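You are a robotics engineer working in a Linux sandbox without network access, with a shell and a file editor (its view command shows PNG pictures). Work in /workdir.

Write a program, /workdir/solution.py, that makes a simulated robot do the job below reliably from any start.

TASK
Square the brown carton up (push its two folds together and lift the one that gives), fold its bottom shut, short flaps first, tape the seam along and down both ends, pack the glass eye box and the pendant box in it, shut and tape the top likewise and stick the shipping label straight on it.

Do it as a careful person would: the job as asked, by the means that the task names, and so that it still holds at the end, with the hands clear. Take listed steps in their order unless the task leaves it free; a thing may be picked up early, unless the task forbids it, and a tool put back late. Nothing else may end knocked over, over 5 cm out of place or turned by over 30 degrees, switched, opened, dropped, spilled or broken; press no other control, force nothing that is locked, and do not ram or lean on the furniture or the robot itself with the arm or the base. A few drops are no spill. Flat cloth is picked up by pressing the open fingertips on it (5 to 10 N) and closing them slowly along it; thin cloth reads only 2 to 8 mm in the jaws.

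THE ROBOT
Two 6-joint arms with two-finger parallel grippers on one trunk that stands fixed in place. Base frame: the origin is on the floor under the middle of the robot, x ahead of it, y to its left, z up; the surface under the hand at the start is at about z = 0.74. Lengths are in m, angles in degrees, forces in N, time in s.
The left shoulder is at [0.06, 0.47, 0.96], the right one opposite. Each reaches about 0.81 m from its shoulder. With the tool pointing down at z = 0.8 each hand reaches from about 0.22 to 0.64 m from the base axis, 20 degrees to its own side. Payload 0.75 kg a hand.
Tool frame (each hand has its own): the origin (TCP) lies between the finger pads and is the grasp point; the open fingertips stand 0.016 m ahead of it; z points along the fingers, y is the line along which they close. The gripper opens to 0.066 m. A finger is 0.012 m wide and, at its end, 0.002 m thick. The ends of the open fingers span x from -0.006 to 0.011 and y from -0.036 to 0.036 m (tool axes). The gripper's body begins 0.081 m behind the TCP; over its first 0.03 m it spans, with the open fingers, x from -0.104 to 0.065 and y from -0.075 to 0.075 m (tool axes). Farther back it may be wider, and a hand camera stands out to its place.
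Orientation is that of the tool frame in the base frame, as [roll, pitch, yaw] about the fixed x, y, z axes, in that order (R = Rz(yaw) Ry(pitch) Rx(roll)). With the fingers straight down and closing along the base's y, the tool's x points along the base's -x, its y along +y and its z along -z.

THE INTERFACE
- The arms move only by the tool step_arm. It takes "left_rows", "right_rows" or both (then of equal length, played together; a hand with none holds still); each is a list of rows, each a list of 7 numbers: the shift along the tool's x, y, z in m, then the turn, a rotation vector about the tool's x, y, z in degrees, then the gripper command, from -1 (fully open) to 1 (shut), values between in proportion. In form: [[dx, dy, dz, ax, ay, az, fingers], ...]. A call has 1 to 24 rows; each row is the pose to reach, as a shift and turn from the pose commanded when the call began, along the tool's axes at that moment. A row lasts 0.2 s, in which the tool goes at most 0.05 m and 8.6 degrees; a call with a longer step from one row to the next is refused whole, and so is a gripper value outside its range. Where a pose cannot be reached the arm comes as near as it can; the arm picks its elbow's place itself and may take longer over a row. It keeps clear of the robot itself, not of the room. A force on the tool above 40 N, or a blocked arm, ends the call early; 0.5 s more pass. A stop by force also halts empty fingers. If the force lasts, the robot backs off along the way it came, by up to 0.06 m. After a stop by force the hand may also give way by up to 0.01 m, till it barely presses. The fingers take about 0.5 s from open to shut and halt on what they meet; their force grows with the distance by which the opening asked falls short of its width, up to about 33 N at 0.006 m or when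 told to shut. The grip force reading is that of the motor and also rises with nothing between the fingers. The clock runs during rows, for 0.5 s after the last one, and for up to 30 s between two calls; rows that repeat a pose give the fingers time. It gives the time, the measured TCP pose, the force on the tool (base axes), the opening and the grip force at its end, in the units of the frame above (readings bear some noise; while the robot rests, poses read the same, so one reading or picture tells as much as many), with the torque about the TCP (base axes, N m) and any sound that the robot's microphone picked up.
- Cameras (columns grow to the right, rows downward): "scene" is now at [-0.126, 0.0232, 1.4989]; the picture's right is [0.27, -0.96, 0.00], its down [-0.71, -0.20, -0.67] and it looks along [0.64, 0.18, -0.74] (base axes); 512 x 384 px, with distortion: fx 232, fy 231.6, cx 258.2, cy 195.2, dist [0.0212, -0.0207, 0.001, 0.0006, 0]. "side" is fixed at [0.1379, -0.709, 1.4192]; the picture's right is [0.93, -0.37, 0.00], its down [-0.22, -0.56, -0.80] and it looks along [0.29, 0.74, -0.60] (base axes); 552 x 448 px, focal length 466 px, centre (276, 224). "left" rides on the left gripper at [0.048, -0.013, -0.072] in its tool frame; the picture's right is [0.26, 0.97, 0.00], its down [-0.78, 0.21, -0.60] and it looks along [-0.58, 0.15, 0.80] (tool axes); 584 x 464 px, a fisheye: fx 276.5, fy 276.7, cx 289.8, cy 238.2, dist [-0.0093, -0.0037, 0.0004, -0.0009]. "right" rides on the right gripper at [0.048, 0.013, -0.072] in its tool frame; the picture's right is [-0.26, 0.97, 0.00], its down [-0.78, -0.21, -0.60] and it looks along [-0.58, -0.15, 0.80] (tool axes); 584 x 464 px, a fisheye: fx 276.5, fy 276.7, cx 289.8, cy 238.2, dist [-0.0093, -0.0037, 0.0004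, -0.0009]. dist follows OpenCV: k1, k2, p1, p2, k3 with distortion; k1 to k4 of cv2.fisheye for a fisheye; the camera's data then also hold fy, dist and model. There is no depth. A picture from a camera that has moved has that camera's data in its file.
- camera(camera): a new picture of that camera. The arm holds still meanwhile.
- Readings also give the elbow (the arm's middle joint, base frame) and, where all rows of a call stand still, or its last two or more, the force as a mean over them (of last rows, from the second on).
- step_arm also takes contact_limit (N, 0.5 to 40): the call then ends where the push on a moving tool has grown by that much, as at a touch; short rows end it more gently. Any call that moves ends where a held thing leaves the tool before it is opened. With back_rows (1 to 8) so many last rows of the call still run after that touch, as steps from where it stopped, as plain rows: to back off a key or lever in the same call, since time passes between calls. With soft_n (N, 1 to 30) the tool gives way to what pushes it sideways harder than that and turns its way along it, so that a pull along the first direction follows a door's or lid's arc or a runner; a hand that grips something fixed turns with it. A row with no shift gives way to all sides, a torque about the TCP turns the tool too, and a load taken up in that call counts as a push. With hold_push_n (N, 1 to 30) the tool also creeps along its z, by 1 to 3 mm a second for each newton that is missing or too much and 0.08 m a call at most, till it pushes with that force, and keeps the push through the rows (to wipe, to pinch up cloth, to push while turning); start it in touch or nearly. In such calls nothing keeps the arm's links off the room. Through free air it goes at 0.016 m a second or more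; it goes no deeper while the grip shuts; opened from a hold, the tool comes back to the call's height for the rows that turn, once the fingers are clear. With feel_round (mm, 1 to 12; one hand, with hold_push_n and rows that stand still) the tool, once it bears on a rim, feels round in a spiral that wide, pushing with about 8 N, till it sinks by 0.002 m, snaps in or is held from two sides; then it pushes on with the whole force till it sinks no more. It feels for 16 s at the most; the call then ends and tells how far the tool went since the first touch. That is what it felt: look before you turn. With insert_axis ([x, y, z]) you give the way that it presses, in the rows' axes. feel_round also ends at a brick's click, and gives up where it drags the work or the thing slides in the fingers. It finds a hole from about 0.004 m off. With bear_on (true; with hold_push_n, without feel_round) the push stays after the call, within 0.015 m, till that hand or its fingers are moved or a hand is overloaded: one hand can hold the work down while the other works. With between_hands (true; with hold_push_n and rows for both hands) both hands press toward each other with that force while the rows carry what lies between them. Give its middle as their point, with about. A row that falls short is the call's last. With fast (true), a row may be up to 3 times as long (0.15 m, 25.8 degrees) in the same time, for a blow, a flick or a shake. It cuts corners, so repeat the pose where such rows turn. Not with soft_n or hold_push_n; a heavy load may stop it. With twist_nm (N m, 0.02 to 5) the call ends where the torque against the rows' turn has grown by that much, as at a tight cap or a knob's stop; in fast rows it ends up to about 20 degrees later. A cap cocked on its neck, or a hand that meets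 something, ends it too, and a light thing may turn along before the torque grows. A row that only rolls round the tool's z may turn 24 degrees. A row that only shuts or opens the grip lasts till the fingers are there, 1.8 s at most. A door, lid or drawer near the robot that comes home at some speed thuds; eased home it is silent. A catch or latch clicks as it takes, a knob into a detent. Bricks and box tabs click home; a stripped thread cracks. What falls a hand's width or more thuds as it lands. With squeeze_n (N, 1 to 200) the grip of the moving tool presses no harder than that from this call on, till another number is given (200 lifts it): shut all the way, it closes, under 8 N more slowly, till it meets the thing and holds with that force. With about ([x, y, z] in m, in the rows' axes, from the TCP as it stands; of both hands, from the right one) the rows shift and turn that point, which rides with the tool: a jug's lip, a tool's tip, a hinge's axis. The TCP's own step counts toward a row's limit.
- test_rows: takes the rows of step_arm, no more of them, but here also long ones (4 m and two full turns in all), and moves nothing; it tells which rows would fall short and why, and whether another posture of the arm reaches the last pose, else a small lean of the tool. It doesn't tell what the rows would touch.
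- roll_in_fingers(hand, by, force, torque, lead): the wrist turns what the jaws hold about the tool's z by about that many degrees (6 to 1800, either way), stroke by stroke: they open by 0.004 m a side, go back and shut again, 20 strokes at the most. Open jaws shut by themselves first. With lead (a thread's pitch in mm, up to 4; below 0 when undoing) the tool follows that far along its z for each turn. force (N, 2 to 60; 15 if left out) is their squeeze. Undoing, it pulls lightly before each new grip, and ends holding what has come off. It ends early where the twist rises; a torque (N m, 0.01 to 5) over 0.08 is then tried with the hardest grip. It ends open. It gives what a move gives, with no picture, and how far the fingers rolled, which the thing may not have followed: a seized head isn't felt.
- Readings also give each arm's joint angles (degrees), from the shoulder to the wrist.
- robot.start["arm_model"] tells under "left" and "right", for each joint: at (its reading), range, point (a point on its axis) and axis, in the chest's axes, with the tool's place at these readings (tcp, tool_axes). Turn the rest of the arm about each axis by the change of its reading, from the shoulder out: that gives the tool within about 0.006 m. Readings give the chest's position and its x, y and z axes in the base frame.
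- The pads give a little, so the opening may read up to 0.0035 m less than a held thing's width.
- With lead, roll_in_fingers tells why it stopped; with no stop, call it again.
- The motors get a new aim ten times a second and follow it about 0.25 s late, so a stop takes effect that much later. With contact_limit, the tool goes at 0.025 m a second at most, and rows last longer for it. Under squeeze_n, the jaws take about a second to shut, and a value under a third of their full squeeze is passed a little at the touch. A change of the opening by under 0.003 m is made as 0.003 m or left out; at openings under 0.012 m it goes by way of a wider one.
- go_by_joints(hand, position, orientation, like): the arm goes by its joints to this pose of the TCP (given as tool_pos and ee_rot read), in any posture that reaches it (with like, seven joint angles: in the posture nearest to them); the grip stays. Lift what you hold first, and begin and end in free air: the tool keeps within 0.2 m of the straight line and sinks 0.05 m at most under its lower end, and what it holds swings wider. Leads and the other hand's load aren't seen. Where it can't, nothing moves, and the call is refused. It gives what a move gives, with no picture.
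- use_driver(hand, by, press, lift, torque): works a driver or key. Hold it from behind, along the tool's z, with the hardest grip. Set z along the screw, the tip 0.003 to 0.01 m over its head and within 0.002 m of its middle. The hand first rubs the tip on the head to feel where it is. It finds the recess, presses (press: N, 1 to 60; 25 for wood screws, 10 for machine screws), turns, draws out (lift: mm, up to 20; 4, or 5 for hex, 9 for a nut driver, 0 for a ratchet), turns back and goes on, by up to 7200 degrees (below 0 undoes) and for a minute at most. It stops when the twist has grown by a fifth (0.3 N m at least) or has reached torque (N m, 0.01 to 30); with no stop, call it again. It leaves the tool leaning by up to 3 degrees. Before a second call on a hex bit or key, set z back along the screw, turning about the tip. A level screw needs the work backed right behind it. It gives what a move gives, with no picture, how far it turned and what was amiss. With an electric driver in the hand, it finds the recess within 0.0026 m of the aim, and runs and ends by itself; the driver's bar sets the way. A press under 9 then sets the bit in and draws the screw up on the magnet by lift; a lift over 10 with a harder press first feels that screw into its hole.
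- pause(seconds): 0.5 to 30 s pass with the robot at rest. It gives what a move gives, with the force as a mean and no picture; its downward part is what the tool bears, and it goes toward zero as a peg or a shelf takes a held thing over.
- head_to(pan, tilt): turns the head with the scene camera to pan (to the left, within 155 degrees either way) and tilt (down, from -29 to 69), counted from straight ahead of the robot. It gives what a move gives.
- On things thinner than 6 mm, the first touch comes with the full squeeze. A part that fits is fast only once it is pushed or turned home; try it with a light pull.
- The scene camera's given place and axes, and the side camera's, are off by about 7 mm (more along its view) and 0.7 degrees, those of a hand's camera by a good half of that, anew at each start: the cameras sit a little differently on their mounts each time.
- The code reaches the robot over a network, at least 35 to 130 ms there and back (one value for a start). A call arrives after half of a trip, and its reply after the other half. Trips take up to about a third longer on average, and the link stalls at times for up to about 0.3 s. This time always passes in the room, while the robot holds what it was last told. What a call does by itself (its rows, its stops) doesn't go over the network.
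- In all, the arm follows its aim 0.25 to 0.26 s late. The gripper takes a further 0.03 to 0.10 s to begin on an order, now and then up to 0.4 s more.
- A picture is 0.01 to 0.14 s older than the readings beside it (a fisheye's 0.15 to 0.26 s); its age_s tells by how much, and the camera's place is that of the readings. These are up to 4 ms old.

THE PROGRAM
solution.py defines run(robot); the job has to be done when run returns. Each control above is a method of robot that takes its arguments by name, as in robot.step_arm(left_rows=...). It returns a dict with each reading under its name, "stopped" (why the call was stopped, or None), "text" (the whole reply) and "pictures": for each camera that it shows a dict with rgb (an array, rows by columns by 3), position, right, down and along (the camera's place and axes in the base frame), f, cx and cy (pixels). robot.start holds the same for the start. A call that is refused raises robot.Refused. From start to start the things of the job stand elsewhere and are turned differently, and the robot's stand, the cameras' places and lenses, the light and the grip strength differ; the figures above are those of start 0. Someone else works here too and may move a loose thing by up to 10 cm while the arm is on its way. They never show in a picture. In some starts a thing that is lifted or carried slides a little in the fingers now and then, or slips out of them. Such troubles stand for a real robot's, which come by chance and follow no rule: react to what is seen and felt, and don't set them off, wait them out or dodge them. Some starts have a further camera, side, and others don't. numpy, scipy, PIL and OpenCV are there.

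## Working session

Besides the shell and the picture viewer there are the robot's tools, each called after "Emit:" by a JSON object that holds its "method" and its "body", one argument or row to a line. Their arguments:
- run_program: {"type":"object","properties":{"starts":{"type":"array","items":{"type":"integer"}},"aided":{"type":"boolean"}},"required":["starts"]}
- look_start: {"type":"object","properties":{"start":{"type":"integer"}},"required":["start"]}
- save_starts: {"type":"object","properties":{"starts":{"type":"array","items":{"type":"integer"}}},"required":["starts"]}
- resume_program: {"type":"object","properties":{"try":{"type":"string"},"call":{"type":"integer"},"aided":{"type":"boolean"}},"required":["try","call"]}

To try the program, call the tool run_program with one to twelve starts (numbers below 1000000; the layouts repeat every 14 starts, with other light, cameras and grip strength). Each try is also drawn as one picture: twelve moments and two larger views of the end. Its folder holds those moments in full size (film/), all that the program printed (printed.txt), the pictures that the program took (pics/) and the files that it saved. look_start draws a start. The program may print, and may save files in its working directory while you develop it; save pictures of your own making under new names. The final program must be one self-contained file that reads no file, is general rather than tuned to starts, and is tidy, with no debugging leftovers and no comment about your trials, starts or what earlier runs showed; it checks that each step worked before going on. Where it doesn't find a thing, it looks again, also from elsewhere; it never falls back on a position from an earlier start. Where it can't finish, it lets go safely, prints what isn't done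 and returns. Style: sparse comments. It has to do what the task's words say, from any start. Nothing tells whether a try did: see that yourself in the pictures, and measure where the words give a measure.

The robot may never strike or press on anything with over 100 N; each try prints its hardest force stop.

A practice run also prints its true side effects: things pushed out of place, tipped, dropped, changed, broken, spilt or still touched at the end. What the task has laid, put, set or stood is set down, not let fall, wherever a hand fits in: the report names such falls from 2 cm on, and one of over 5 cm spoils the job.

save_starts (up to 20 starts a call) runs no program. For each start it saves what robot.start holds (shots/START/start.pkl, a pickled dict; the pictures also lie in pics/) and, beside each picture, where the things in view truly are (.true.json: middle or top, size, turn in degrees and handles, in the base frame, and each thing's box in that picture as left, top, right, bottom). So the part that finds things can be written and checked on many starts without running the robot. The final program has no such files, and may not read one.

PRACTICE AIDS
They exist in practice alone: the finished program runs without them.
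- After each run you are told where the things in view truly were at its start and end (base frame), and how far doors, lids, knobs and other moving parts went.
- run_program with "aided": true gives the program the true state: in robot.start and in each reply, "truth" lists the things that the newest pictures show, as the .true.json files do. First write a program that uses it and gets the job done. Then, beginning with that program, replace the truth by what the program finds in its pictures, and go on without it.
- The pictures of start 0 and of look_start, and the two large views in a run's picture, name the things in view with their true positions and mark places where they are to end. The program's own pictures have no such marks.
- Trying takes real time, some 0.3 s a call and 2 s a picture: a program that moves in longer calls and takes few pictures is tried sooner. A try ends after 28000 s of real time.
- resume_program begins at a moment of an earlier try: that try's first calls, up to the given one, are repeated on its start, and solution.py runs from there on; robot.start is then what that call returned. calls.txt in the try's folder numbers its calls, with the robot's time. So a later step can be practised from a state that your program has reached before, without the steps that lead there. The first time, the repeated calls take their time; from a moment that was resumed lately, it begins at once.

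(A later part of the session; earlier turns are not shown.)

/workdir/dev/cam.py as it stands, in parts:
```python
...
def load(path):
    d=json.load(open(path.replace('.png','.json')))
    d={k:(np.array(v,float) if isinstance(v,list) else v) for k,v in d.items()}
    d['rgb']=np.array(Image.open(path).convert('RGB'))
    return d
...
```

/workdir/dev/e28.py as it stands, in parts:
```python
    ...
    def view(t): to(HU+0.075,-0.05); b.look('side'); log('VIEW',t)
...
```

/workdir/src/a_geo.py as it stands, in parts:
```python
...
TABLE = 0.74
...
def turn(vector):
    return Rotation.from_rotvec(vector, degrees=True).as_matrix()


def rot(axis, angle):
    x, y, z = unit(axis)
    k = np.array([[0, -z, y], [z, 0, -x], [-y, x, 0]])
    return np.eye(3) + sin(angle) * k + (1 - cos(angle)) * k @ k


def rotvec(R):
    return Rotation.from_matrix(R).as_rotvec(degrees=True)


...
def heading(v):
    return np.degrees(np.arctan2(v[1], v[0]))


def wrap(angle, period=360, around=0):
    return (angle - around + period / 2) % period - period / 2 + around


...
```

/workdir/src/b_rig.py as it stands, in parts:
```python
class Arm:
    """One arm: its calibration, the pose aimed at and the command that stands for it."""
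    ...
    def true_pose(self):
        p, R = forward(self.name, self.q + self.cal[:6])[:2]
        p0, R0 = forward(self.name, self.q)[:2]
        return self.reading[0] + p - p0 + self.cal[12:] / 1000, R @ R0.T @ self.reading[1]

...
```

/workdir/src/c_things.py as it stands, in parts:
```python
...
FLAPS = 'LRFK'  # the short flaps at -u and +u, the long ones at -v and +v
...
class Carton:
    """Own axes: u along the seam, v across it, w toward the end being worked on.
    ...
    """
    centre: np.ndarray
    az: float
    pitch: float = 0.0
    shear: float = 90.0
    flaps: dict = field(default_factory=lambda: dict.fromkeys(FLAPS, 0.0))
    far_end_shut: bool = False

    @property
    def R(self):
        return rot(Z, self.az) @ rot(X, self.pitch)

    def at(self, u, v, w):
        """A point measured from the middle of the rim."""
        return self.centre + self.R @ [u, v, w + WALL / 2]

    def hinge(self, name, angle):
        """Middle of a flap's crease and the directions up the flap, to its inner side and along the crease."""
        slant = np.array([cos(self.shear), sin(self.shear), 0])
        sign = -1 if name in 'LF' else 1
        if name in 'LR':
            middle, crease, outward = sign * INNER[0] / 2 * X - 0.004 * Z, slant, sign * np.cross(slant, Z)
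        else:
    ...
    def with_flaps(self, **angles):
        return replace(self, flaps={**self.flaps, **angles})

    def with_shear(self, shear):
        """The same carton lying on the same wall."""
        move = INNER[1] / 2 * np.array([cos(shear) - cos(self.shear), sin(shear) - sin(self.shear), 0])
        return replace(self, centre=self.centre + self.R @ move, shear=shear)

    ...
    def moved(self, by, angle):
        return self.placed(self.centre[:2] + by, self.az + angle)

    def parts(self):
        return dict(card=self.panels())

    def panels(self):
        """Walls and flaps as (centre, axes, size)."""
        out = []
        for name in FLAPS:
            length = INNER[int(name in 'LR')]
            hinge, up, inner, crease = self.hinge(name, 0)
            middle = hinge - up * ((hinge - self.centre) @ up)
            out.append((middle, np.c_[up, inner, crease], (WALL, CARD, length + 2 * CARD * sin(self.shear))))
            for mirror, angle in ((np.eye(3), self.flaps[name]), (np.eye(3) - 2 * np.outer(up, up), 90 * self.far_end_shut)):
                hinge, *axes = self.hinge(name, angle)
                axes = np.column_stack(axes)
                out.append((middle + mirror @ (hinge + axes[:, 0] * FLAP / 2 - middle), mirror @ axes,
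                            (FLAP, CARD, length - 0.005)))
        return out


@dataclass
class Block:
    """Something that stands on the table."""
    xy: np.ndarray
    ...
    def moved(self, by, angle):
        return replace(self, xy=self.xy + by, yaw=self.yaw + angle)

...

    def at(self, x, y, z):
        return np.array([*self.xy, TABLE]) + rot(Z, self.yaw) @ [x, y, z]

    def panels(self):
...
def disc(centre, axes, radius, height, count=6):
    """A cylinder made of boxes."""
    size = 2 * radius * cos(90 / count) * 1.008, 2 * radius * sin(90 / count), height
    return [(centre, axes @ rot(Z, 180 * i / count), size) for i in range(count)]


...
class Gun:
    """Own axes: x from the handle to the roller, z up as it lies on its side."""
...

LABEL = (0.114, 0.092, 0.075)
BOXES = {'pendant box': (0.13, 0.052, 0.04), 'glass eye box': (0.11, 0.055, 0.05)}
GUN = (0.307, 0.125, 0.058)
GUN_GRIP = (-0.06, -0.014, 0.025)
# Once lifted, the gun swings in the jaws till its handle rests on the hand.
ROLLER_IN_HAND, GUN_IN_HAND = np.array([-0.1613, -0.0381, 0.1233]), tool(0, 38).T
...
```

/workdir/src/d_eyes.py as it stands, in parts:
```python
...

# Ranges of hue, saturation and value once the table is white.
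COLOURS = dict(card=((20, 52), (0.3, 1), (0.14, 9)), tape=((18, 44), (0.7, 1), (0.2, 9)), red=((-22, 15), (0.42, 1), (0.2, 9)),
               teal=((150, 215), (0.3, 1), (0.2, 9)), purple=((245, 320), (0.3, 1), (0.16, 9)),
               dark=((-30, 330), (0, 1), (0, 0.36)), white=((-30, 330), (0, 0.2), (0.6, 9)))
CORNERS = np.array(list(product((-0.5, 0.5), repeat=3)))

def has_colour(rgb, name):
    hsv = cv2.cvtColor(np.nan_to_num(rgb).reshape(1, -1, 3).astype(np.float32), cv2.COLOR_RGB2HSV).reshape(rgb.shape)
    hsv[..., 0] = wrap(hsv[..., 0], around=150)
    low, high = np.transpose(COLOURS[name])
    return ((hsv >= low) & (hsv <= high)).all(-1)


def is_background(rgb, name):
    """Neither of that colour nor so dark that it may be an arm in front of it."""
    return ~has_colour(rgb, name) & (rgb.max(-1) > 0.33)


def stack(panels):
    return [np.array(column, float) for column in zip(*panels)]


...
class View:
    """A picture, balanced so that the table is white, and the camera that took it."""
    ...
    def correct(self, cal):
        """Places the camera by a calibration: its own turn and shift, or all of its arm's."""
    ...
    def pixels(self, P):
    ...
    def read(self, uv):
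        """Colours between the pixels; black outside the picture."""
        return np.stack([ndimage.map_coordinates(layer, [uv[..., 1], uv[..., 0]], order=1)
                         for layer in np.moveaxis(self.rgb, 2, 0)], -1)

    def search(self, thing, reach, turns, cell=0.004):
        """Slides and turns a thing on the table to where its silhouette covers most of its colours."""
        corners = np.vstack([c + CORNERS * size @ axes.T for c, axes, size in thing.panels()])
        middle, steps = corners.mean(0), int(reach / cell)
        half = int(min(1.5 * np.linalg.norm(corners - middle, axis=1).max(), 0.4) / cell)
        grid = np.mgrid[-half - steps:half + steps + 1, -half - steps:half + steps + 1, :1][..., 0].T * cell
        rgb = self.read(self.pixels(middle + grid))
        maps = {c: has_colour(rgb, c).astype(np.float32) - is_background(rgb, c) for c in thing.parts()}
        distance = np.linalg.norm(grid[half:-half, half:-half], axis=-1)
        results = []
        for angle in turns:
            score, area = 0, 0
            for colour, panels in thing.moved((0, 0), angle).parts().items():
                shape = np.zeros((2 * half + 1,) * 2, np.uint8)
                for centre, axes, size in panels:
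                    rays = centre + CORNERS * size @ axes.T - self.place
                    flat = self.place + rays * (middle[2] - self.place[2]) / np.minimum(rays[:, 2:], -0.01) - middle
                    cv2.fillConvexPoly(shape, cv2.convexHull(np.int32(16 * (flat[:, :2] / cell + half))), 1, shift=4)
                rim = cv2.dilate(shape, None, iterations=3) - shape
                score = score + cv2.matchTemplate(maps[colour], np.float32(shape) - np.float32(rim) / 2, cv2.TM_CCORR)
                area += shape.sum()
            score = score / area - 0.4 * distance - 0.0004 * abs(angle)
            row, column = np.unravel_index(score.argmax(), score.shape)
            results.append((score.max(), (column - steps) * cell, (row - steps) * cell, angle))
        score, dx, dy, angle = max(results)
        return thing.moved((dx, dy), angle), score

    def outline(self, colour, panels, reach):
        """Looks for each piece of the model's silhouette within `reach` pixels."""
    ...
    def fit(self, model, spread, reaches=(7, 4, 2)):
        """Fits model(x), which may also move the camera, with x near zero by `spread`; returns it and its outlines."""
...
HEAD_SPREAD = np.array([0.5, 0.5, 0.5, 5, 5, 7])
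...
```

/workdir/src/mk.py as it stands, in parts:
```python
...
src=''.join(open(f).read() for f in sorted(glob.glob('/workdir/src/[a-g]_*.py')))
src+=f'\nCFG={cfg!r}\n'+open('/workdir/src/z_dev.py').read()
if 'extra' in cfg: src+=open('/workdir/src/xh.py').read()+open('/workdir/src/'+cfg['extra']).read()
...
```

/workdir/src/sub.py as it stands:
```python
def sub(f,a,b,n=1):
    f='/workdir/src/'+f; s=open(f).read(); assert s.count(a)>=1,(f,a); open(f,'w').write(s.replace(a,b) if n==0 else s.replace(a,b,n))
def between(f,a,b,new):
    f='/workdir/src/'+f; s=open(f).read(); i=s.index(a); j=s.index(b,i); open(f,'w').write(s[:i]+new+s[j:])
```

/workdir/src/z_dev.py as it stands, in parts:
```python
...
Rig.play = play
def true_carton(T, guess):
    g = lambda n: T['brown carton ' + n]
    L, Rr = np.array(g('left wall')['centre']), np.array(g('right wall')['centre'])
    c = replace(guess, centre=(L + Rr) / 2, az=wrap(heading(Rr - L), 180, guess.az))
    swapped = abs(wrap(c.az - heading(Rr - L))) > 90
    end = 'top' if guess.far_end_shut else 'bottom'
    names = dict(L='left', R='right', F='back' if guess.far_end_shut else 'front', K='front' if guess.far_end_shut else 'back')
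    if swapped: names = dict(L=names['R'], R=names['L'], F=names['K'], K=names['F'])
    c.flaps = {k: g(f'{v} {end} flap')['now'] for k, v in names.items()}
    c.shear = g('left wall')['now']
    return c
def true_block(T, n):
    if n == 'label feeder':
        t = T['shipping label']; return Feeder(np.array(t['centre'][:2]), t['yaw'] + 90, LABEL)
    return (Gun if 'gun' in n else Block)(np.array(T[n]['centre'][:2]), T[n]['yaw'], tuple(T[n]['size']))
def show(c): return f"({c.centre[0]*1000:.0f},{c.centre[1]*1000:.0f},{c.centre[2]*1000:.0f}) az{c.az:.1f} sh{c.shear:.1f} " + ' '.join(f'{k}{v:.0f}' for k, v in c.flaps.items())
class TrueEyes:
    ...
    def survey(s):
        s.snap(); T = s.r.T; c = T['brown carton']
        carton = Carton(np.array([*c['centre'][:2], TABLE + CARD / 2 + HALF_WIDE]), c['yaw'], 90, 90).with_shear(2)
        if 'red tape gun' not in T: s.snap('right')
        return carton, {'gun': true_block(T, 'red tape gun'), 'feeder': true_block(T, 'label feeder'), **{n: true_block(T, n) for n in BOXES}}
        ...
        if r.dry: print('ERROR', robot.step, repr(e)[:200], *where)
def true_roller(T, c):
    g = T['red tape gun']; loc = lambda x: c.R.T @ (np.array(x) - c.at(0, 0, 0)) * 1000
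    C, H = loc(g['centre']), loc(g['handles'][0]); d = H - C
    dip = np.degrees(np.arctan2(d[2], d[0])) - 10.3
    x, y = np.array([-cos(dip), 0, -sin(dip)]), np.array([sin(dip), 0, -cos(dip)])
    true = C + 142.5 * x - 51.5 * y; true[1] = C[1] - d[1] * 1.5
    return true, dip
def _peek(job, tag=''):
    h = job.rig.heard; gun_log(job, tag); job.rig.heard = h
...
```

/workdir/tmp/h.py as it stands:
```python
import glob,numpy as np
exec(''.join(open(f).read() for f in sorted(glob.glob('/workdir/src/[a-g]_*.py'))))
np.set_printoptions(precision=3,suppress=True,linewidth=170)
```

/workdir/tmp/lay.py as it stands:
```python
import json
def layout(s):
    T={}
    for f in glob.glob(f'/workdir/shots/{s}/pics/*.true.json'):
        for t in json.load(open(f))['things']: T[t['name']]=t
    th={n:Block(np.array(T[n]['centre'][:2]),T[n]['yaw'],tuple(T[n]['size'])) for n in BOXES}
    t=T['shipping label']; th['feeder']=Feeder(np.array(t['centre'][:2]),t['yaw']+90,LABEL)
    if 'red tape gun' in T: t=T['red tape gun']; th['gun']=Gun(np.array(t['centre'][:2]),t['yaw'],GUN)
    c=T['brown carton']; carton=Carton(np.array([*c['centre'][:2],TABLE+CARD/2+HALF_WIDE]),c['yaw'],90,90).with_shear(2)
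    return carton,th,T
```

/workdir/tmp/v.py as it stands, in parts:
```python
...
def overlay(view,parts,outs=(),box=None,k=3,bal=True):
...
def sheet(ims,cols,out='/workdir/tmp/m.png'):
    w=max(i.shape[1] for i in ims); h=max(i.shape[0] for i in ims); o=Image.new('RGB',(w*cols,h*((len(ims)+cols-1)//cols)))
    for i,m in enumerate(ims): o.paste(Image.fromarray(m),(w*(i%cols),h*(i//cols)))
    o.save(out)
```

View /workdir/tmp/m.png

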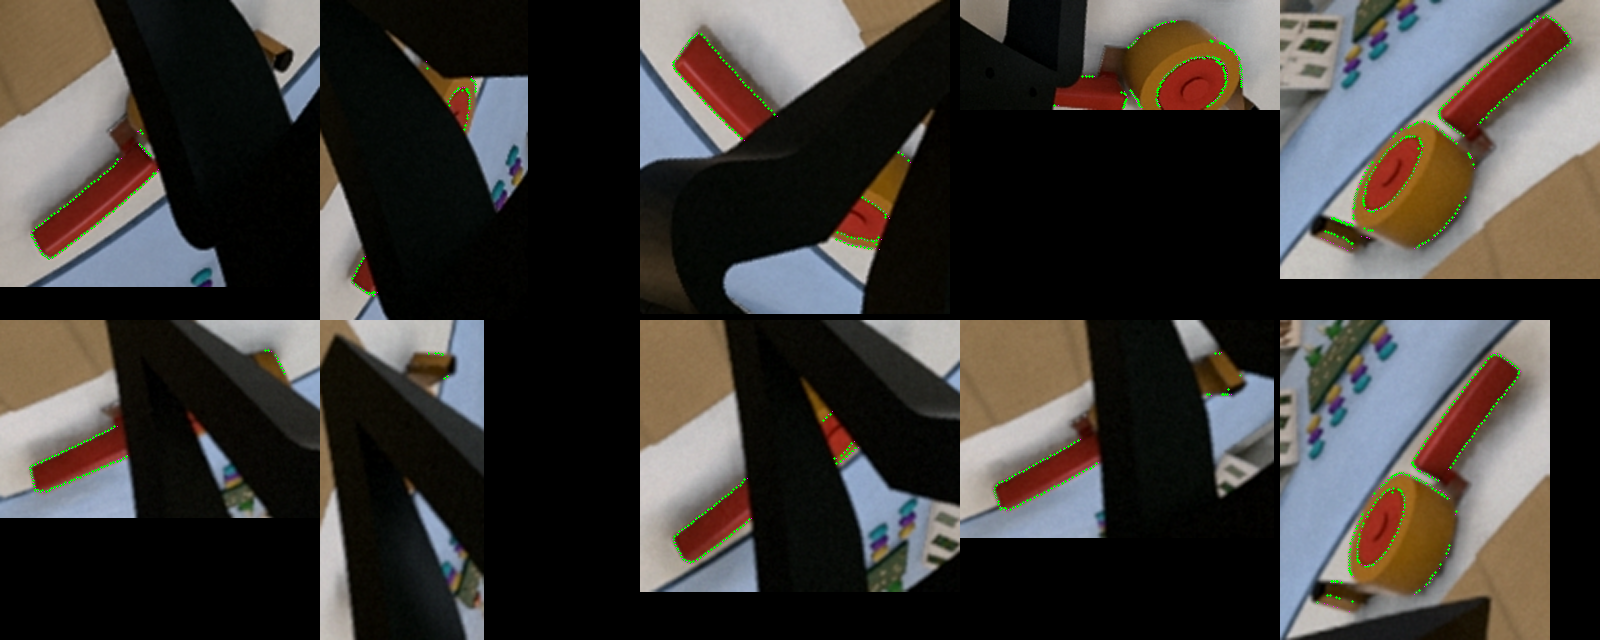

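```bash
cd /workdir/src; python3 - <<'E'
from sub import *
between('c_things.py',"""    def parts(self):
        d = GD""","LABEL = (0.114",'''    def parts(self):
        return dict(tape=disc(self.at(0.0345, 0.008, 0), self.R, 0.0535, 0.05),
                    red=[(self.at(-0.0895, -0.017, 0), self.R, (0.129, 0.018, 0.03)),
                         *disc(self.at(0.0345, 0.008, 0.025), self.R, 0.038, 0.001)])

    def panels(self):
        return [*sum(self.parts().values(), []), (self.at(0.115, -0.03, 0), self.R, (0.077, 0.065, 0.058))]


class Feeder(Block):
    """Placed by the label, which sticks out over its near edge."""

    def parts(self):
        Q = rot(Z, self.yaw)
        return dict(dark=[(self.at(0.026, 0, 0.037), Q, (0.118, 0.12, 0.074))],
                    white=[(self.at(0, 0, 0.0745), Q, (*self.size[:2], 0.001))])

    def panels(self):
        return sum(self.parts().values(), [])


''')
sub('c_things.py',"""BOXES = {'pendant box': (0.13, 0.052, 0.04), 'glass eye box': (0.11, 0.055, 0.05)}
GUN = (0.307, 0.125, 0.058)
GUN_GRIP = (-0.06, -0.014, 0.025)
""","""BOXES = {'pendant box': ((0.13, 0.052, 0.04), 'purple'), 'glass eye box': ((0.11, 0.055, 0.05), 'teal')}
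GUN_HEIGHT, GUN_GRIP, GUN_ROLLER = TABLE + 0.029, (-0.06, -0.017, -0.004), np.array([0.1425, -0.0515, 0])
""")
sub('c_things.py',"""    def at(self, x, y, z):
        return self.centre + self.R @ [x, y, z]
""","""    @property
    def yaw(self):
        return heading(self.R[:, 0])

    def at(self, x, y, z):
        return self.centre + self.R @ [x, y, z]
""")
sub('d_eyes.py',"& (rgb.max(-1) > 0.33)","& ((rgb.max(-1) > 0.33) | (name == 'white'))")
sub('d_eyes.py',"""            score, area = 0, 0
            for colour, panels in thing.moved((0, 0), angle).parts().items():
                shape = np.zeros((2 * half + 1,) * 2, np.uint8)
""","""            score, covered = 0, np.zeros((2 * half + 1,) * 2, np.uint8)
            for colour, panels in reversed(thing.moved((0, 0), angle).parts().items()):
                shape = np.zeros_like(covered)
""")
sub('d_eyes.py',"""                rim = cv2.dilate(shape, None, iterations=3) - shape
""","""                shape, covered = shape & ~covered, shape | covered
                rim = cv2.dilate(shape, None, iterations=2) - shape
""")
sub('d_eyes.py',"""                area += shape.sum()
            score = score / area - 0.4 * distance - 0.0004 * abs(angle)""","""            score = score / covered.sum() - 0.05 * distance / reach - 0.0004 * abs(angle)""")
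sub('z_dev.py',"""    return (Gun if 'gun' in n else Block)(np.array(T[n]['centre'][:2]), T[n]['yaw'], tuple(T[n]['size']))""","""    if 'gun' in n: return Gun(np.array(T[n]['centre']), rot(Z, T[n]['yaw']))
    return Block(np.array(T[n]['centre'][:2]), T[n]['yaw'], *BOXES[n])""")
E
sed -i "s/th={n:Block(np.array(T\[n\]\['centre'\]\[:2\]),T\[n\]\['yaw'\],tuple(T\[n\]\['size'\]))/th={n:Block(np.array(T[n]['centre'][:2]),T[n]['yaw'],*BOXES[n])/; s/Gun(np.array(t\['centre'\]\[:2\]),t\['yaw'\],GUN)/Gun(np.array(t['centre']),rot(Z,t['yaw']))/" ../tmp/lay.py
cat >> d_eyes.py <<'E'


def share_seen(outlines):
    return sum(len(outline.box) for outline in outlines) / max(1, sum(outline.expected for outline in outlines))


def locate(view, thing, reach=0.12, turns=range(-30, 31, 6)):
    """The thing where the picture has it, and how well it shows there."""
    thing = view.search(thing, reach, turns)[0]
    thing, score = view.search(thing, 0.03, range(-6, 7, 3))
    thing, outlines = view.fit(lambda x: thing.moved(x[:2], x[2]), (0.01, 0.01, 5), (10, 5, 3) if view.arm else (4, 2, 2))
    return thing, score, outlines
E
cat > ../tmp/t1.py <<'E'
exec(open('/workdir/tmp/v.py').read())
ims=[]; guns={}
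xy=lambda t:t.xy if hasattr(t,'xy') else t.centre[:2]
for s in range(34):
    o=pickle.load(open(f'/workdir/shots/{s}/start.pkl','rb')); v=View(o['pictures']['scene']); true,th,T=layout(s); t0=time.time()
    c=v.search(true,0.05,[0])[0]
    def model(x): v.correct(np.r_[x[:6]]); return true.moved((0,0),x[6])
    v.fit(model,np.r_[HEAD_SPREAD*2,0.3],(7,4,2))
    line=f'{s:2}'
    for n,g,turns in (('pendant box',Block(np.array([0.42,0.2]),0,*BOXES['pendant box']),range(-90,90,12)),('glass eye box',Block(np.array([0.42,0.2]),0,*BOXES['glass eye box']),range(-90,90,12)),('feeder',Feeder(np.array([0.5,0.2]),0,LABEL),range(-48,49,8)),('gun',Gun(np.array([0.5,-0.36,GUN_HEIGHT]),np.eye(3)),range(-64,65,8))):
        f,sc,outs=locate(v,g,0.25,turns)
        line+=f' |{n[0]} {sc:.2f} {share_seen(outs):.2f} '
        if n in th: e=(xy(f)-xy(th[n]))*1000; line+=f'{e[0]:3.0f} {e[1]:3.0f} {wrap(f.yaw-th[n].yaw,180):4.1f}'
        else: line+=f'({f.centre[0]:.3f},{f.centre[1]:.3f},{f.yaw:.0f})'
        if n=='gun': guns[s]=[*f.centre[:2],f.yaw]
        if s<6: ims.append(overlay(v,f.parts(),outs,k=1.6))
    print(line,round(time.time()-t0,1))
sheet(ims,8); json.dump(guns,open('/workdir/tmp/guns.json','w'))
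E
python3 ../tmp/t1.py | cut -c1-170
```

```text
 0 |p 0.60 0.83   0  -2  2.9 |g 0.63 0.92   1  -1  1.0 |f 0.80 0.80  -1  -1  0.6 |g 0.81 0.92 (0.477,-0.425,10) 0.9
 1 |p 0.60 0.84   1  -0 -1.1 |g 0.65 0.82   1  -2  1.0 |f 0.84 0.75   0  -1 -0.1 |g 0.78 0.72 (0.584,-0.383,-1) 0.8
 2 |p 0.51 0.78   2   2 -2.6 |g 0.45 0.41 -22 -16 75.6 |f 0.80 0.57  -1   3  0.2 |g 0.71 0.91   4   4  1.2 0.6
 3 |p 0.52 0.83  -2  -1  2.8 |g 0.54 0.79  -1  -2  2.4 |f 0.79 0.60  -3   2  2.2 |g 0.76 0.95 (0.581,-0.437,10) 0.7
 4 |p 0.60 0.59  -1   0 -0.2 |g 0.63 0.58  -1  -0  0.6 |f 0.75 0.73  -0   2  1.5 |g 0.81 0.93 (0.490,-0.425,6) 0.8
 5 |p 0.64 0.76  -2  -0 -0.2 |g 0.61 0.92  -0  -2  1.9 |f 0.87 0.93  -2   1  0.5 |g 0.90 0.86   3   3  1.2 0.8
 6 |p 0.43 0.40  -1  -2  5.2 |g 0.65 0.67   1  -2  1.8 |f 0.85 0.76  -1  -0  1.5 |g 0.87 0.94 (0.529,-0.388,14) 0.7
 7 |p 0.65 0.66  -1  -2 -0.3 |g 0.52 0.31  29 -25 -83.7 |f 0.86 0.84  -1  -1  0.9 |g 0.81 0.91 (0.477,-0.424,10) 0.7
 8 |p 0.56 0.59  -1  -1  3.2 |g 0.56 0.79  -1  -2  3.8 |f 0.75 0.76  -2  -0  0.4 |g 0.85 0.91 (0.478,-0.424,11) 0.8
 9 |p 0.42 0.50 -40   9  5.9 |g 0.49 0.40 -34  15 -87.9 |f 0.87 0.88  -1  -1  0.3 |g 0.83 0.87   1   1  0.2 0.8
10 |p 0.53 0.52   6  -1  9.7 |g 0.68 0.67   0  -3  2.9 |f 0.70 0.80  -1  -1  0.8 |g 0.82 0.96 (0.526,-0.423,10) 0.7
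11 |p 0.60 0.54  -1   1 -0.6 |g 0.66 0.78  -2  -2 -1.1 |f 0.82 0.89  -4  -0  1.1 |g 0.86 0.92 (0.592,-0.408,-1) 0.7
12 |p 0.68 0.66  -1  -1 -1.2 |g 0.64 0.71   1  -1 -2.4 |f 0.82 0.80  -1  -1  0.6 |g 0.83 0.95   3   2  0.4 0.8
13 |p 0.65 0.77  -1   0 -0.9 |g 0.68 0.76  -1  -1  1.2 |f 0.96 0.88  -1   0  0.4 |g 0.90 0.89  -0   2  0.4 0.9
14 |p 0.54 0.68   1  -2  1.5 |g 0.55 0.40  40  -5 88.0 |f 0.83 0.85  -1  -1  0.8 |g 0.74 0.95 (0.478,-0.425,10) 0.8
15 |p 0.63 0.71  -2  -1  2.6 |g 0.68 0.81   1  -2  2.1 |f 0.83 0.90  -0  -1  0.1 |g 0.83 0.87 (0.584,-0.382,-0) 0.7
16 |p 0.59 0.85   2   2 -2.6 |g 0.50 0.41 -18 -10 64.2 |f 0.86 0.63  -1   2  0.4 |g 0.69 0.53   4   3  1.0 0.8
17 |p 0.48 0.59  -4  -2  4.3 |g 0.61 0.72   0  -2  1.0 |f 0.77 0.65  -3   2  1.9 |g 0.82 0.94 (0.581,-0.436,10) 0.7
18 |p 0.56 0.79  -2   1 -0.0 |g 0.52 0.79  -2  -1  3.6 |f 0.76 0.71  -3   1  1.7 |g 0.74 0.91   5   2  0.6 0.8
19 |p 0.69 0.88  -3  -0 -1.4 |g 0.56 0.87  -0  -1  3.6 |f 0.83 0.85  -0   1  1.0 |g 0.83 0.85 (0.522,-0.346,33) 0.8
20 |p 0.36 0.45  -4  -2  6.1 |g 0.62 0.65   1  -2  2.2 |f 0.88 0.73  -2   0  1.4 |g 0.86 0.93 (0.530,-0.388,14) 0.7
21 |p 0.68 0.75  -1  -1  1.5 |g 0.59 0.87   0  -0 -0.7 |f 0.83 0.81  -2  -0  1.4 |g 0.85 0.95 (0.478,-0.425,11) 0.7
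22 |p 0.59 0.53   0  -1  4.4 |g 0.56 0.54  -3  -4 19.9 |f 0.78 0.73  -1  -1  1.1 |g 0.80 0.95 (0.478,-0.425,10) 0.7
23 |p 0.42 0.48 -41   9  5.1 |g 0.65 0.78  -1  -1  3.0 |f 0.91 0.88  -1  -0  0.4 |g 0.91 0.87 (0.424,-0.426,10) 0.7
24 |p 0.59 0.87   1  -1  0.1 |g 0.69 0.67   2   0  0.6 |f 0.85 0.90  -0  -1  0.3 |g 0.83 0.96 (0.525,-0.425,10) 0.7
25 |p 0.58 0.54   1   1 -5.4 |g 0.59 0.76  -2  -3 -1.8 |f 0.78 0.76  -5  -1  1.2 |g 0.78 0.93 (0.592,-0.407,-2) 0.7
26 |p 0.65 0.76   1  -1  0.9 |g 0.52 0.72   1  -1 -1.0 |f 0.89 0.89  -0  -1  0.3 |g 0.80 0.96   3   2  0.5 0.7
27 |p 0.65 0.74  -1   0 -0.6 |g 0.64 0.66  -1  -0  1.1 |f 0.96 0.88  -1   1  0.7 |g 0.92 0.72  -0   2  0.4 0.8
28 |p 0.66 0.91  -0  -1 -0.2 |g 0.66 0.93   0  -1 -0.6 |f 0.86 0.86  -1  -1  0.7 |g 0.82 0.92 (0.478,-0.424,11) 0.8
29 |p 0.64 0.47 -14  -4 20.7 |g 0.71 0.76   1  -0  1.9 |f 0.89 0.87  -0   1  0.5 |g 0.53 0.43 (0.583,-0.382,-1) 0.7
30 |p 0.57 0.86   0   2 -1.7 |g 0.52 0.44 -13  -8 37.7 |f 0.79 0.57  -2   3  1.1 |g 0.78 0.87   6   3  1.3 0.7
31 |p 0.57 0.81  -2  -2  3.4 |g 0.60 0.81   1  -1  1.8 |f 0.83 0.73  -3   1  1.9 |g 0.85 0.94 (0.581,-0.437,10) 0.7
32 |p 0.67 0.82  -2   0  0.9 |g 0.69 0.83  -2  -1  2.6 |f 0.85 0.78  -3   2  1.4 |g 0.87 0.90 (0.491,-0.424,6) 0.8
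33 |p 0.63 0.90  -2   0 -0.3 |g 0.61 0.95  -0  -1  2.2 |f 0.88 0.91  -2   1  0.8 |g 0.85 0.93 (0.523,-0.347,33) 0.7
```

```bash
cd /workdir; cat > tmp/t2.py <<'E'
exec(open('/workdir/tmp/v.py').read())
ims=[]
for s in (2,7,9,14,20,29,0,10):
    o=pickle.load(open(f'/workdir/shots/{s}/start.pkl','rb')); v=View(o['pictures']['scene']); true,th,T=layout(s)
    uv=v.pixels(np.array([th[n].at(0,0,0.03) for n in BOXES])).mean(0).astype(int); b=[uv[0]-40,uv[1]-40,uv[0]+40,uv[1]+40]
    rgb=v.rgb[b[1]:b[3],b[0]:b[2]]; m=np.dstack([has_colour(rgb,'purple'),has_colour(rgb,'teal'),rgb.max(-1)<0.33])*255
    ims+= [cv2.resize(np.uint8(np.clip(rgb*220,0,255)),None,fx=3,fy=3,interpolation=cv2.INTER_NEAREST),cv2.resize(np.uint8(m),None,fx=3,fy=3,interpolation=cv2.INTER_NEAREST)]
sheet(ims,6)
E
python3 tmp/t2.py
```

```text
(no output)
```

View /workdir/tmp/m.png

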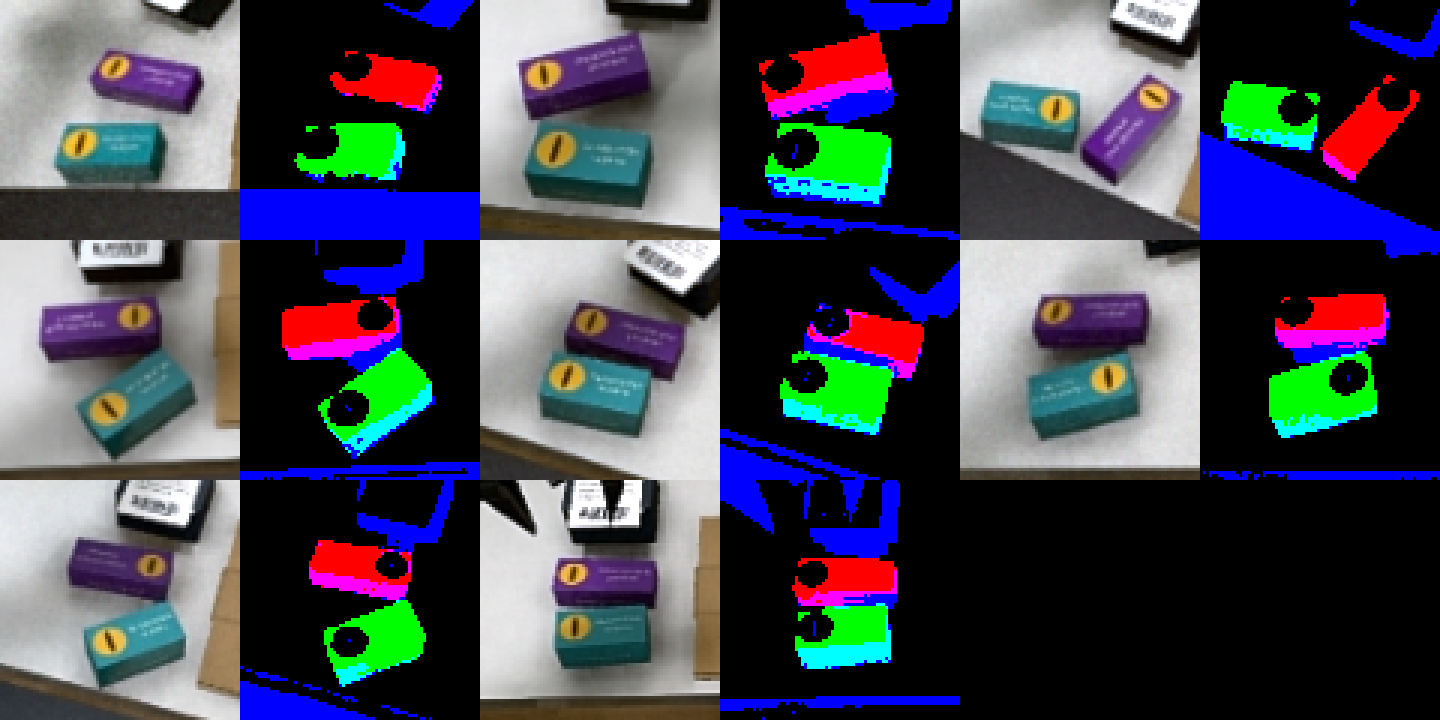

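```bash
cd /workdir/src; python3 - <<'E'
from sub import *
between('d_eyes.py',"# Ranges of hue","CORNERS =","""# Ranges of hue, saturation and value once the table is white.
COLOURS = dict(card=((20, 52), (0.3, 1), (0.14, 9)), tape=((18, 44), (0.7, 1), (0.2, 9)), red=((-22, 15), (0.42, 1), (0.2, 9)),
               teal=((140, 215), (0.3, 1), (0.12, 9)), purple=((245, 330), (0.3, 1), (0.1, 9)),
               print=((-30, 150), (0.22, 1), (0, 9)), dark=((-30, 330), (0, 1), (0, 0.36)), white=((-30, 330), (0, 0.2), (0.6, 9)))
""")
between('d_eyes.py',"def is_background","def stack",'''def is_background(rgb, name):
    """Neither of that colour, nor printed on it, nor so dark that it may be an arm in front of it."""
    unsure = dict(white=[], teal=['dark', 'print'], purple=['dark', 'print']).get(name, ['dark'])
    return ~np.any([has_colour(rgb, colour) for colour in (name, *unsure)], 0)


''')
sub('d_eyes.py',"""    thing, score = view.search(thing, 0.03, range(-6, 7, 3))""","""    thing, score = view.search(thing, 0.03, range(-9, 10, 3), 0.003)""")
E
python3 ../tmp/t1.py | cut -c1-58 | paste - - 
```

```text
 0 |p 0.74 0.83   0  -2  2.0 |g 0.72 0.88   1  -1  2.1 |f 	 1 |p 0.67 0.86   0  -0 -1.9 |g 0.78 0.89   1  -1  0.9 |f 
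 2 |p 0.65 0.81   1   2 -1.9 |g 0.53 0.56  -1  -0  9.2 |f 	 3 |p 0.63 0.86  -1  -1 -0.5 |g 0.69 0.78  -1  -2  1.5 |f 
 4 |p 0.81 0.69  -1   0 -0.2 |g 0.79 0.72  -1  -1  1.2 |f 	 5 |p 0.77 0.81  -3  -0 -0.4 |g 0.73 0.94  -0  -2  2.0 |f 
 6 |p 0.61 0.53   5  -1  6.2 |g 0.81 0.67   1  -2  0.8 |f 	 7 |p 0.80 0.70  -1  -2 -0.8 |g 0.69 0.74   1  -1  1.3 |f 
 8 |p 0.73 0.68  -1  -1  2.1 |g 0.70 0.79  -1  -1  2.2 |f 	 9 |p 0.56 0.58   0  -1  0.9 |g 0.67 0.71   0  -1  2.4 |f 
10 |p 0.73 0.69   3  -1  0.0 |g 0.81 0.65   0  -3  1.8 |f 	11 |p 0.80 0.57  -1   1 -1.7 |g 0.78 0.78  -2  -2 -0.5 |f 
12 |p 0.82 0.61  -1  -2 -1.4 |g 0.78 0.78   1  -1 -1.2 |f 	13 |p 0.74 0.82  -1   0 -1.3 |g 0.81 0.78  -1  -1  1.3 |f 
14 |p 0.74 0.77  -0  -2  0.3 |g 0.72 0.73   2  -0  1.1 |f 	15 |p 0.75 0.77  -1  -1 -0.1 |g 0.82 0.81   1  -2  2.1 |f 
16 |p 0.71 0.85   2   2 -2.6 |g 0.68 0.64   1  -0 -1.4 |f 	17 |p 0.70 0.62  -3  -2  2.4 |g 0.78 0.74  -0  -2  1.1 |f 
18 |p 0.69 0.79  -2   1 -0.0 |g 0.65 0.75  -3  -1  5.7 |f 	19 |p 0.78 0.88  -3   0 -1.5 |g 0.69 0.93  -0  -1  1.4 |f 
20 |p 0.57 0.55  -3  -2  4.1 |g 0.77 0.63   1  -2  1.5 |f 	21 |p 0.80 0.72  -1  -1 -0.0 |g 0.77 0.89   0  -1 -0.3 |f 
22 |p 0.73 0.62   2  -1  6.5 |g 0.69 0.69   0  -3  8.5 |f 	23 |p 0.60 0.64  -1  -1  1.1 |g 0.77 0.81  -1  -1  2.9 |f 
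24 |p 0.73 0.84   1  -1  0.9 |g 0.82 0.67   2   0  0.6 |f 	25 |p 0.76 0.63  -1   0 -0.4 |g 0.72 0.80  -2  -3 -3.1 |f 
26 |p 0.79 0.74   1  -1  0.1 |g 0.71 0.87   1  -1 -1.9 |f 	27 |p 0.73 0.79  -1   0 -0.6 |g 0.78 0.69  -1  -0  1.0 |f 
28 |p 0.78 0.85  -0  -1  2.1 |g 0.79 0.94   0  -1 -0.5 |f 	29 |p 0.75 0.60  -1   1  0.2 |g 0.81 0.74   1  -1  1.9 |f 
30 |p 0.69 0.86   0   2 -1.1 |g 0.71 0.78   0   0 -2.3 |f 	31 |p 0.71 0.81  -2  -2  3.2 |g 0.75 0.78   1  -1  2.4 |f 
32 |p 0.80 0.83  -2   0  0.3 |g 0.81 0.83  -2  -1  1.7 |f 	33 |p 0.72 0.90  -2   0 -0.3 |g 0.75 0.95  -0  -1  2.2 |f 
```

```bash
cd /workdir/src; cat >> d_eyes.py <<'E'


def locate_carton(view, guess, shear_spread=3):
    rough = view.search(guess, 0.12, range(-30, 31, 5))[0]
    rough, score = view.search(rough, 0.03, range(-4, 5, 2))

    def model(x):
        carton = rough.moved(x[:2], x[2]).with_flaps(**{name: guess.flaps[name] + by for name, by in zip(FLAPS, x[4:])})
        return carton.with_shear(guess.shear + x[3]) if guess.pitch else replace(carton, shear=guess.shear + x[3])

    carton, outlines = view.fit(model, np.r_[0.006, 0.006, 2, shear_spread, [5] * 4], (5, 3, 2))
    return carton, score, outlines
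E
cat > ../tmp/t1.py <<'E'
exec(open('/workdir/tmp/v.py').read())
src=open('/workdir/src/z_dev.py').read(); exec(src[src.index('def true_carton'):src.index('def true_block')])
cals=pickle.load(open('/workdir/tmp/views.pkl','rb'))[0]; ims=[]; E=[]
for f in sorted(glob.glob('/workdir/runs/093_start0/see0[0-6]*.pkl'))+sorted(glob.glob('/workdir/runs/094_start0/see*.pkl')):
    p,T,info,arms=pickle.load(open(f,'rb'))
    if not(info and isinstance(info[0],dict)): continue
    g=Carton(**info[0]); v=View(p); v.correct(cals['scene']); t=true_carton(T,g); t0=time.time()
    if g.pitch==0: g.shear=90
    c,sc,outs=locate_carton(v,g,3 if g.pitch==0 else 8); e=(c.centre-t.centre)*1000-[3.7,0.4,0]; E.append([*e[:2],c.az-t.az])
    bad=np.abs(e[:2]).max()>3.5 or abs(c.az-t.az)>1.7 or sc<0.55 or share_seen(outs)<0.35
    if bad:
        print(f[-7:-4],f'{sc:.2f} {share_seen(outs):.2f} e {e[0]:.1f} {e[1]:.1f} {e[2]:.0f} az {c.az-t.az:.1f} sh {c.shear:.0f}/{t.shear:.0f}',*[f'{k}{c.flaps[k]:.0f}/{t.flaps[k]:.0f}' for k in FLAPS],round(time.time()-t0,1))
        ims.append(overlay(v,c.parts(),outs,k=2))
print(len(E),np.mean(E,0),np.std(E,0)); sheet(ims[:15],5)
E
python3 ../tmp/t1.py | cut -c1-170
```

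```text
057 0.81 0.54 e -4.2 1.7 4 az -0.9 sh 91/89 L-1/-0 R-3/0 F1/-1 K0/-1 0.5
085 0.69 0.54 e 4.6 0.7 0 az -3.9 sh 91/88 L85/94 R94/94 F-2/-2 K2/-2 0.6
131 0.74 0.70 e -0.5 -0.9 0 az 1.9 sh 88/89 L90/90 R90/90 F90/90 K90/90 0.5
144 0.74 0.77 e -2.1 -1.2 0 az 2.5 sh 88/89 L90/90 R90/90 F90/90 K90/90 0.5
218 0.73 0.77 e -2.2 -1.1 0 az 1.9 sh 88/89 L90/90 R90/90 F90/90 K90/90 0.6
345 0.53 0.70 e -2.7 -0.2 4 az 0.4 sh 91/89 L-21/-22 R-18/-20 F1/1 K0/-1 0.4
362 0.54 0.74 e -2.1 0.1 4 az 1.2 sh 90/89 L-29/-29 R20/19 F-1/1 K1/-1 0.5
419 0.66 0.61 e -3.8 0.7 4 az -0.6 sh 89/89 L90/90 R90/90 F90/89 K88/90 0.4
422 0.67 0.70 e -3.6 1.1 4 az 0.1 sh 88/89 L90/90 R90/90 F89/90 K90/90 0.5
578 0.50 0.86 e -1.0 -0.1 4 az 0.7 sh 89/89 L90/90 R90/90 F90/90 K90/90 0.4
59 [-1.281  0.212  0.252] [1.805 0.826 0.933]
```

View /workdir/tmp/m.png

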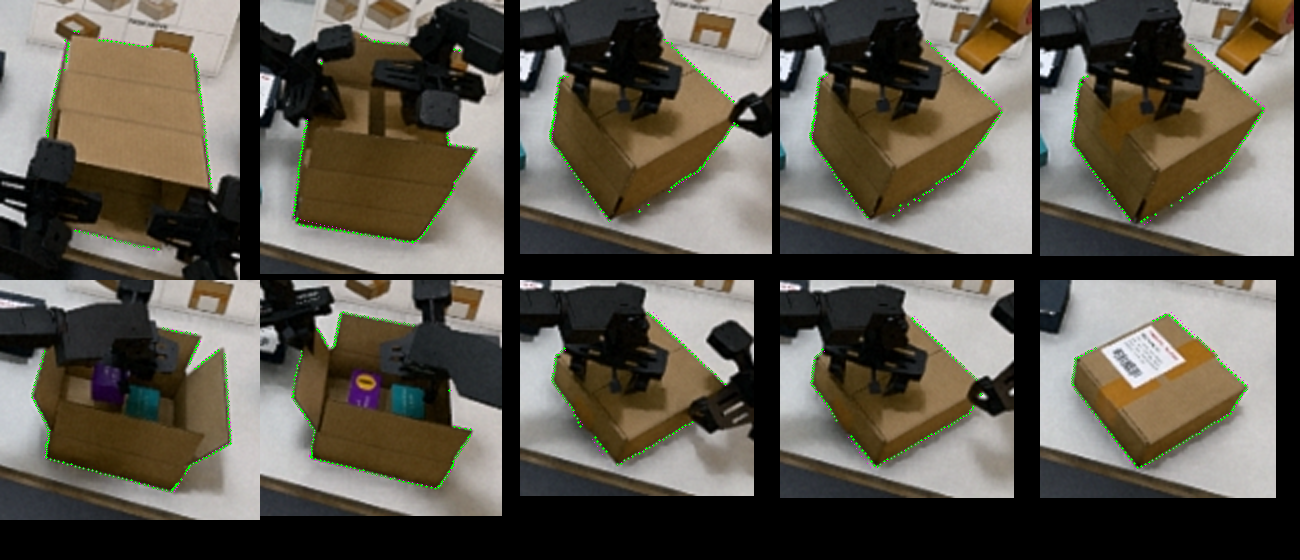

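```bash
cd /workdir/src; cat >> d_eyes.py <<'E'


def locate_held_gun(view, guess):
    """Fits the gun as it hangs in the jaws, turning it about the place where they hold it."""
    held = guess.at(*GUN_GRIP)

    def model(x):
        R = guess.R @ turn(x[:3])
        return Gun(held + guess.R @ x[3:] - R @ GUN_GRIP, R)

    return view.fit(model, (3, 3, 4, 0.008, 0.003, 0.005), (10, 6, 3, 2))
E
cat > ../tmp/t1.py <<'E'
exec(open('/workdir/tmp/v.py').read())
src=open('/workdir/src/z_dev.py').read(); exec(src[src.index('def true_carton'):src.index('def true_block')]); exec(src[src.index('def true_roller'):src.index('def _peek')])
cals=pickle.load(open('/workdir/tmp/views.pkl','rb'))[0]; ims=[]; E=[]
for f in sorted(glob.glob('/workdir/runs/094_start0/see*.pkl')):
    p,T,info,arms=pickle.load(open(f,'rb'))
    if info[:1]!=('gun',): continue
    c=true_carton(T,Carton(np.zeros(3),-45,far_end_shut=int(f[-7:-4])>300)); v=View(p); v.correct(cals['scene'])
    a=Arm('right'); a.q,_,a.reading,_=arms['right']; a.cal=cals['right']; P,R=a.true_pose()
    G=R@GUN_IN_HAND; g=Gun(P+R@ROLLER_IN_HAND-G@GUN_ROLLER,G); t0=time.time()
    fg,outs=locate_held_gun(v,g); tr,dip=true_roller(T,c); loc=lambda x:c.R.T@(x-c.at(0,0,0)-[0.0025,0.0004,0])*1000
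    print(f[-7:-4],f'{share_seen(outs):.2f} dip{dip:.0f}',np.round(tr),'prior',np.round(loc(g.at(*GUN_ROLLER))-tr),'fit',np.round(loc(fg.at(*GUN_ROLLER))-tr),'cen',np.round(c.R.T@(fg.centre-T['red tape gun']['centre']-[0.0025,0,0])*1000),'rot',np.round(rotvec(G.T@fg.R)),'grip',np.round(G.T@(fg.at(*GUN_GRIP)-P)*1000))
    ims.append(overlay(v,fg.parts(),outs,k=2))
sheet(ims[:5]+ims[12:17],5)
E
python3 ../tmp/t1.py | cut -c1-170
```

```text
145 0.58 dip75 [ 97. -18.  48.] prior [-7. 18.  3.] fit [-3.  3. -1.] cen [-4.  0. -1.] rot [ 1. -2.  1.] grip [ 5. -2.  8.]
151 0.53 dip42 [120.  -5. -43.] prior [-4. 19. 12.] fit [-5.  0.  3.] cen [-5.  0.  2.] rot [ 1. -3.  2.] grip [ 6. -2.  7.]
153 0.53 dip49 [104.   1.  14.] prior [-11.  17.  16.] fit [-8. -3.  7.] cen [-6. -2.  2.] rot [ 2. -3.  2.] grip [ 6. -2.  8.]
155 0.51 dip54 [92. -2. 14.] prior [-3. 22.  5.] fit [-3.  4. -2.] cen [-4.  1. -1.] rot [ 0. -2.  1.] grip [ 6. -2.  8.]
157 0.55 dip73 [19. -1. 14.] prior [-2. 21.  2.] fit [ 2.  3. -5.] cen [-2.  0. -2.] rot [-1. -2.  1.] grip [ 5. -2.  8.]
161 0.49 dip73 [-38.  -2.  14.] prior [-2. 20.  2.] fit [ 6.  4. -6.] cen [-1.  0. -2.] rot [-1. -2.  2.] grip [ 5. -1.  8.]
219 0.56 dip75 [ 99. -19.  44.] prior [-7. 18.  4.] fit [-2.  1. -1.] cen [-4. -1. -0.] rot [ 2. -2.  1.] grip [ 4. -2.  8.]
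225 0.54 dip42 [121.  -5. -44.] prior [-5. 18. 13.] fit [-7.  0.  5.] cen [-6. -0.  2.] rot [ 1. -3.  1.] grip [ 6. -2.  7.]
227 0.54 dip49 [103.   2.  16.] prior [-10.  16.  14.] fit [-8. -2.  4.] cen [-7. -1.  1.] rot [ 2. -3.  2.] grip [ 5. -2.  8.]
229 0.53 dip54 [92.  1. 13.] prior [-5. 20.  8.] fit [-0.  3. -4.] cen [-3. -0.  0.] rot [ 1. -2.  3.] grip [ 6. -2.  8.]
231 0.51 dip74 [20.  3. 14.] prior [-4. 20.  4.] fit [-0.  2. -3.] cen [-3.  0. -2.] rot [-1. -2.  1.] grip [ 6. -2.  8.]
235 0.49 dip74 [-36.   2.  13.] prior [-4. 18.  5.] fit [ 3.  2. -4.] cen [-1. -0. -1.] rot [-1. -2.  2.] grip [ 6. -2.  8.]
436 0.51 dip75 [ 97. -16.  48.] prior [-5. 14.  5.] fit [-0.  2. -2.] cen [-3.  1. -0.] rot [-1. -1.  1.] grip [ 6. -2.  6.]
442 0.57 dip41 [119.  -3. -38.] prior [-2. 15. 10.] fit [-4.  2.  2.] cen [-4.  1.  1.] rot [ 1. -2.  1.] grip [ 7. -3.  5.]
444 0.54 dip48 [100.  -0.  17.] prior [-6. 14. 13.] fit [-6. -0.  5.] cen [-5.  0.  2.] rot [ 0. -2.  1.] grip [ 6. -2.  6.]
446 0.50 dip55 [95.  2. 13.] prior [-5. 15.  9.] fit [-5.  2.  1.] cen [-4.  1.  0.] rot [-0. -1.  1.] grip [ 6. -2.  6.]
448 0.49 dip75 [23.  1. 13.] prior [-5. 15.  5.] fit [ 1.  3. -3.] cen [-3.  0. -1.] rot [-0. -1.  2.] grip [ 5. -2.  7.]
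452 0.41 dip74 [-34.   5.  13.] prior [-4. 13.  5.] fit [ 3.  1. -2.] cen [-1. -0.  1.] rot [-1. -1.  2.] grip [ 4. -2.  7.]
512 0.50 dip75 [ 94. -13.  48.] prior [-4. 10.  5.] fit [-1.  1. -1.] cen [-3.  0. -0.] rot [ 1. -1.  1.] grip [ 6. -3.  5.]
518 0.58 dip40 [119.  -3. -34.] prior [-0. 10.  9.] fit [-4.  1.  3.] cen [-4.  0.  2.] rot [ 1. -1.  1.] grip [ 7. -3.  4.]
520 0.55 dip47 [100.  -1.  21.] prior [-4. 10. 11.] fit [-7. -0.  5.] cen [-5.  1.  2.] rot [-1. -1.  0.] grip [ 7. -3.  4.]
522 0.53 dip55 [94. -1. 13.] prior [-3. 12.  9.] fit [-5.  0.  2.] cen [-4. -0.  1.] rot [ 1. -1.  1.] grip [ 6. -3.  5.]
524 0.54 dip75 [25.  4. 12.] prior [-5. 11.  6.] fit [ 0.  1. -2.] cen [-3.  0. -0.] rot [-1. -0.  2.] grip [ 6. -3.  5.]
528 0.49 dip75 [-30.   3.  12.] prior [-7. 11.  7.] fit [ 0.  3. -1.] cen [-2. -0.  1.] rot [-0. -0.  2.] grip [ 5. -2.  5.]
```

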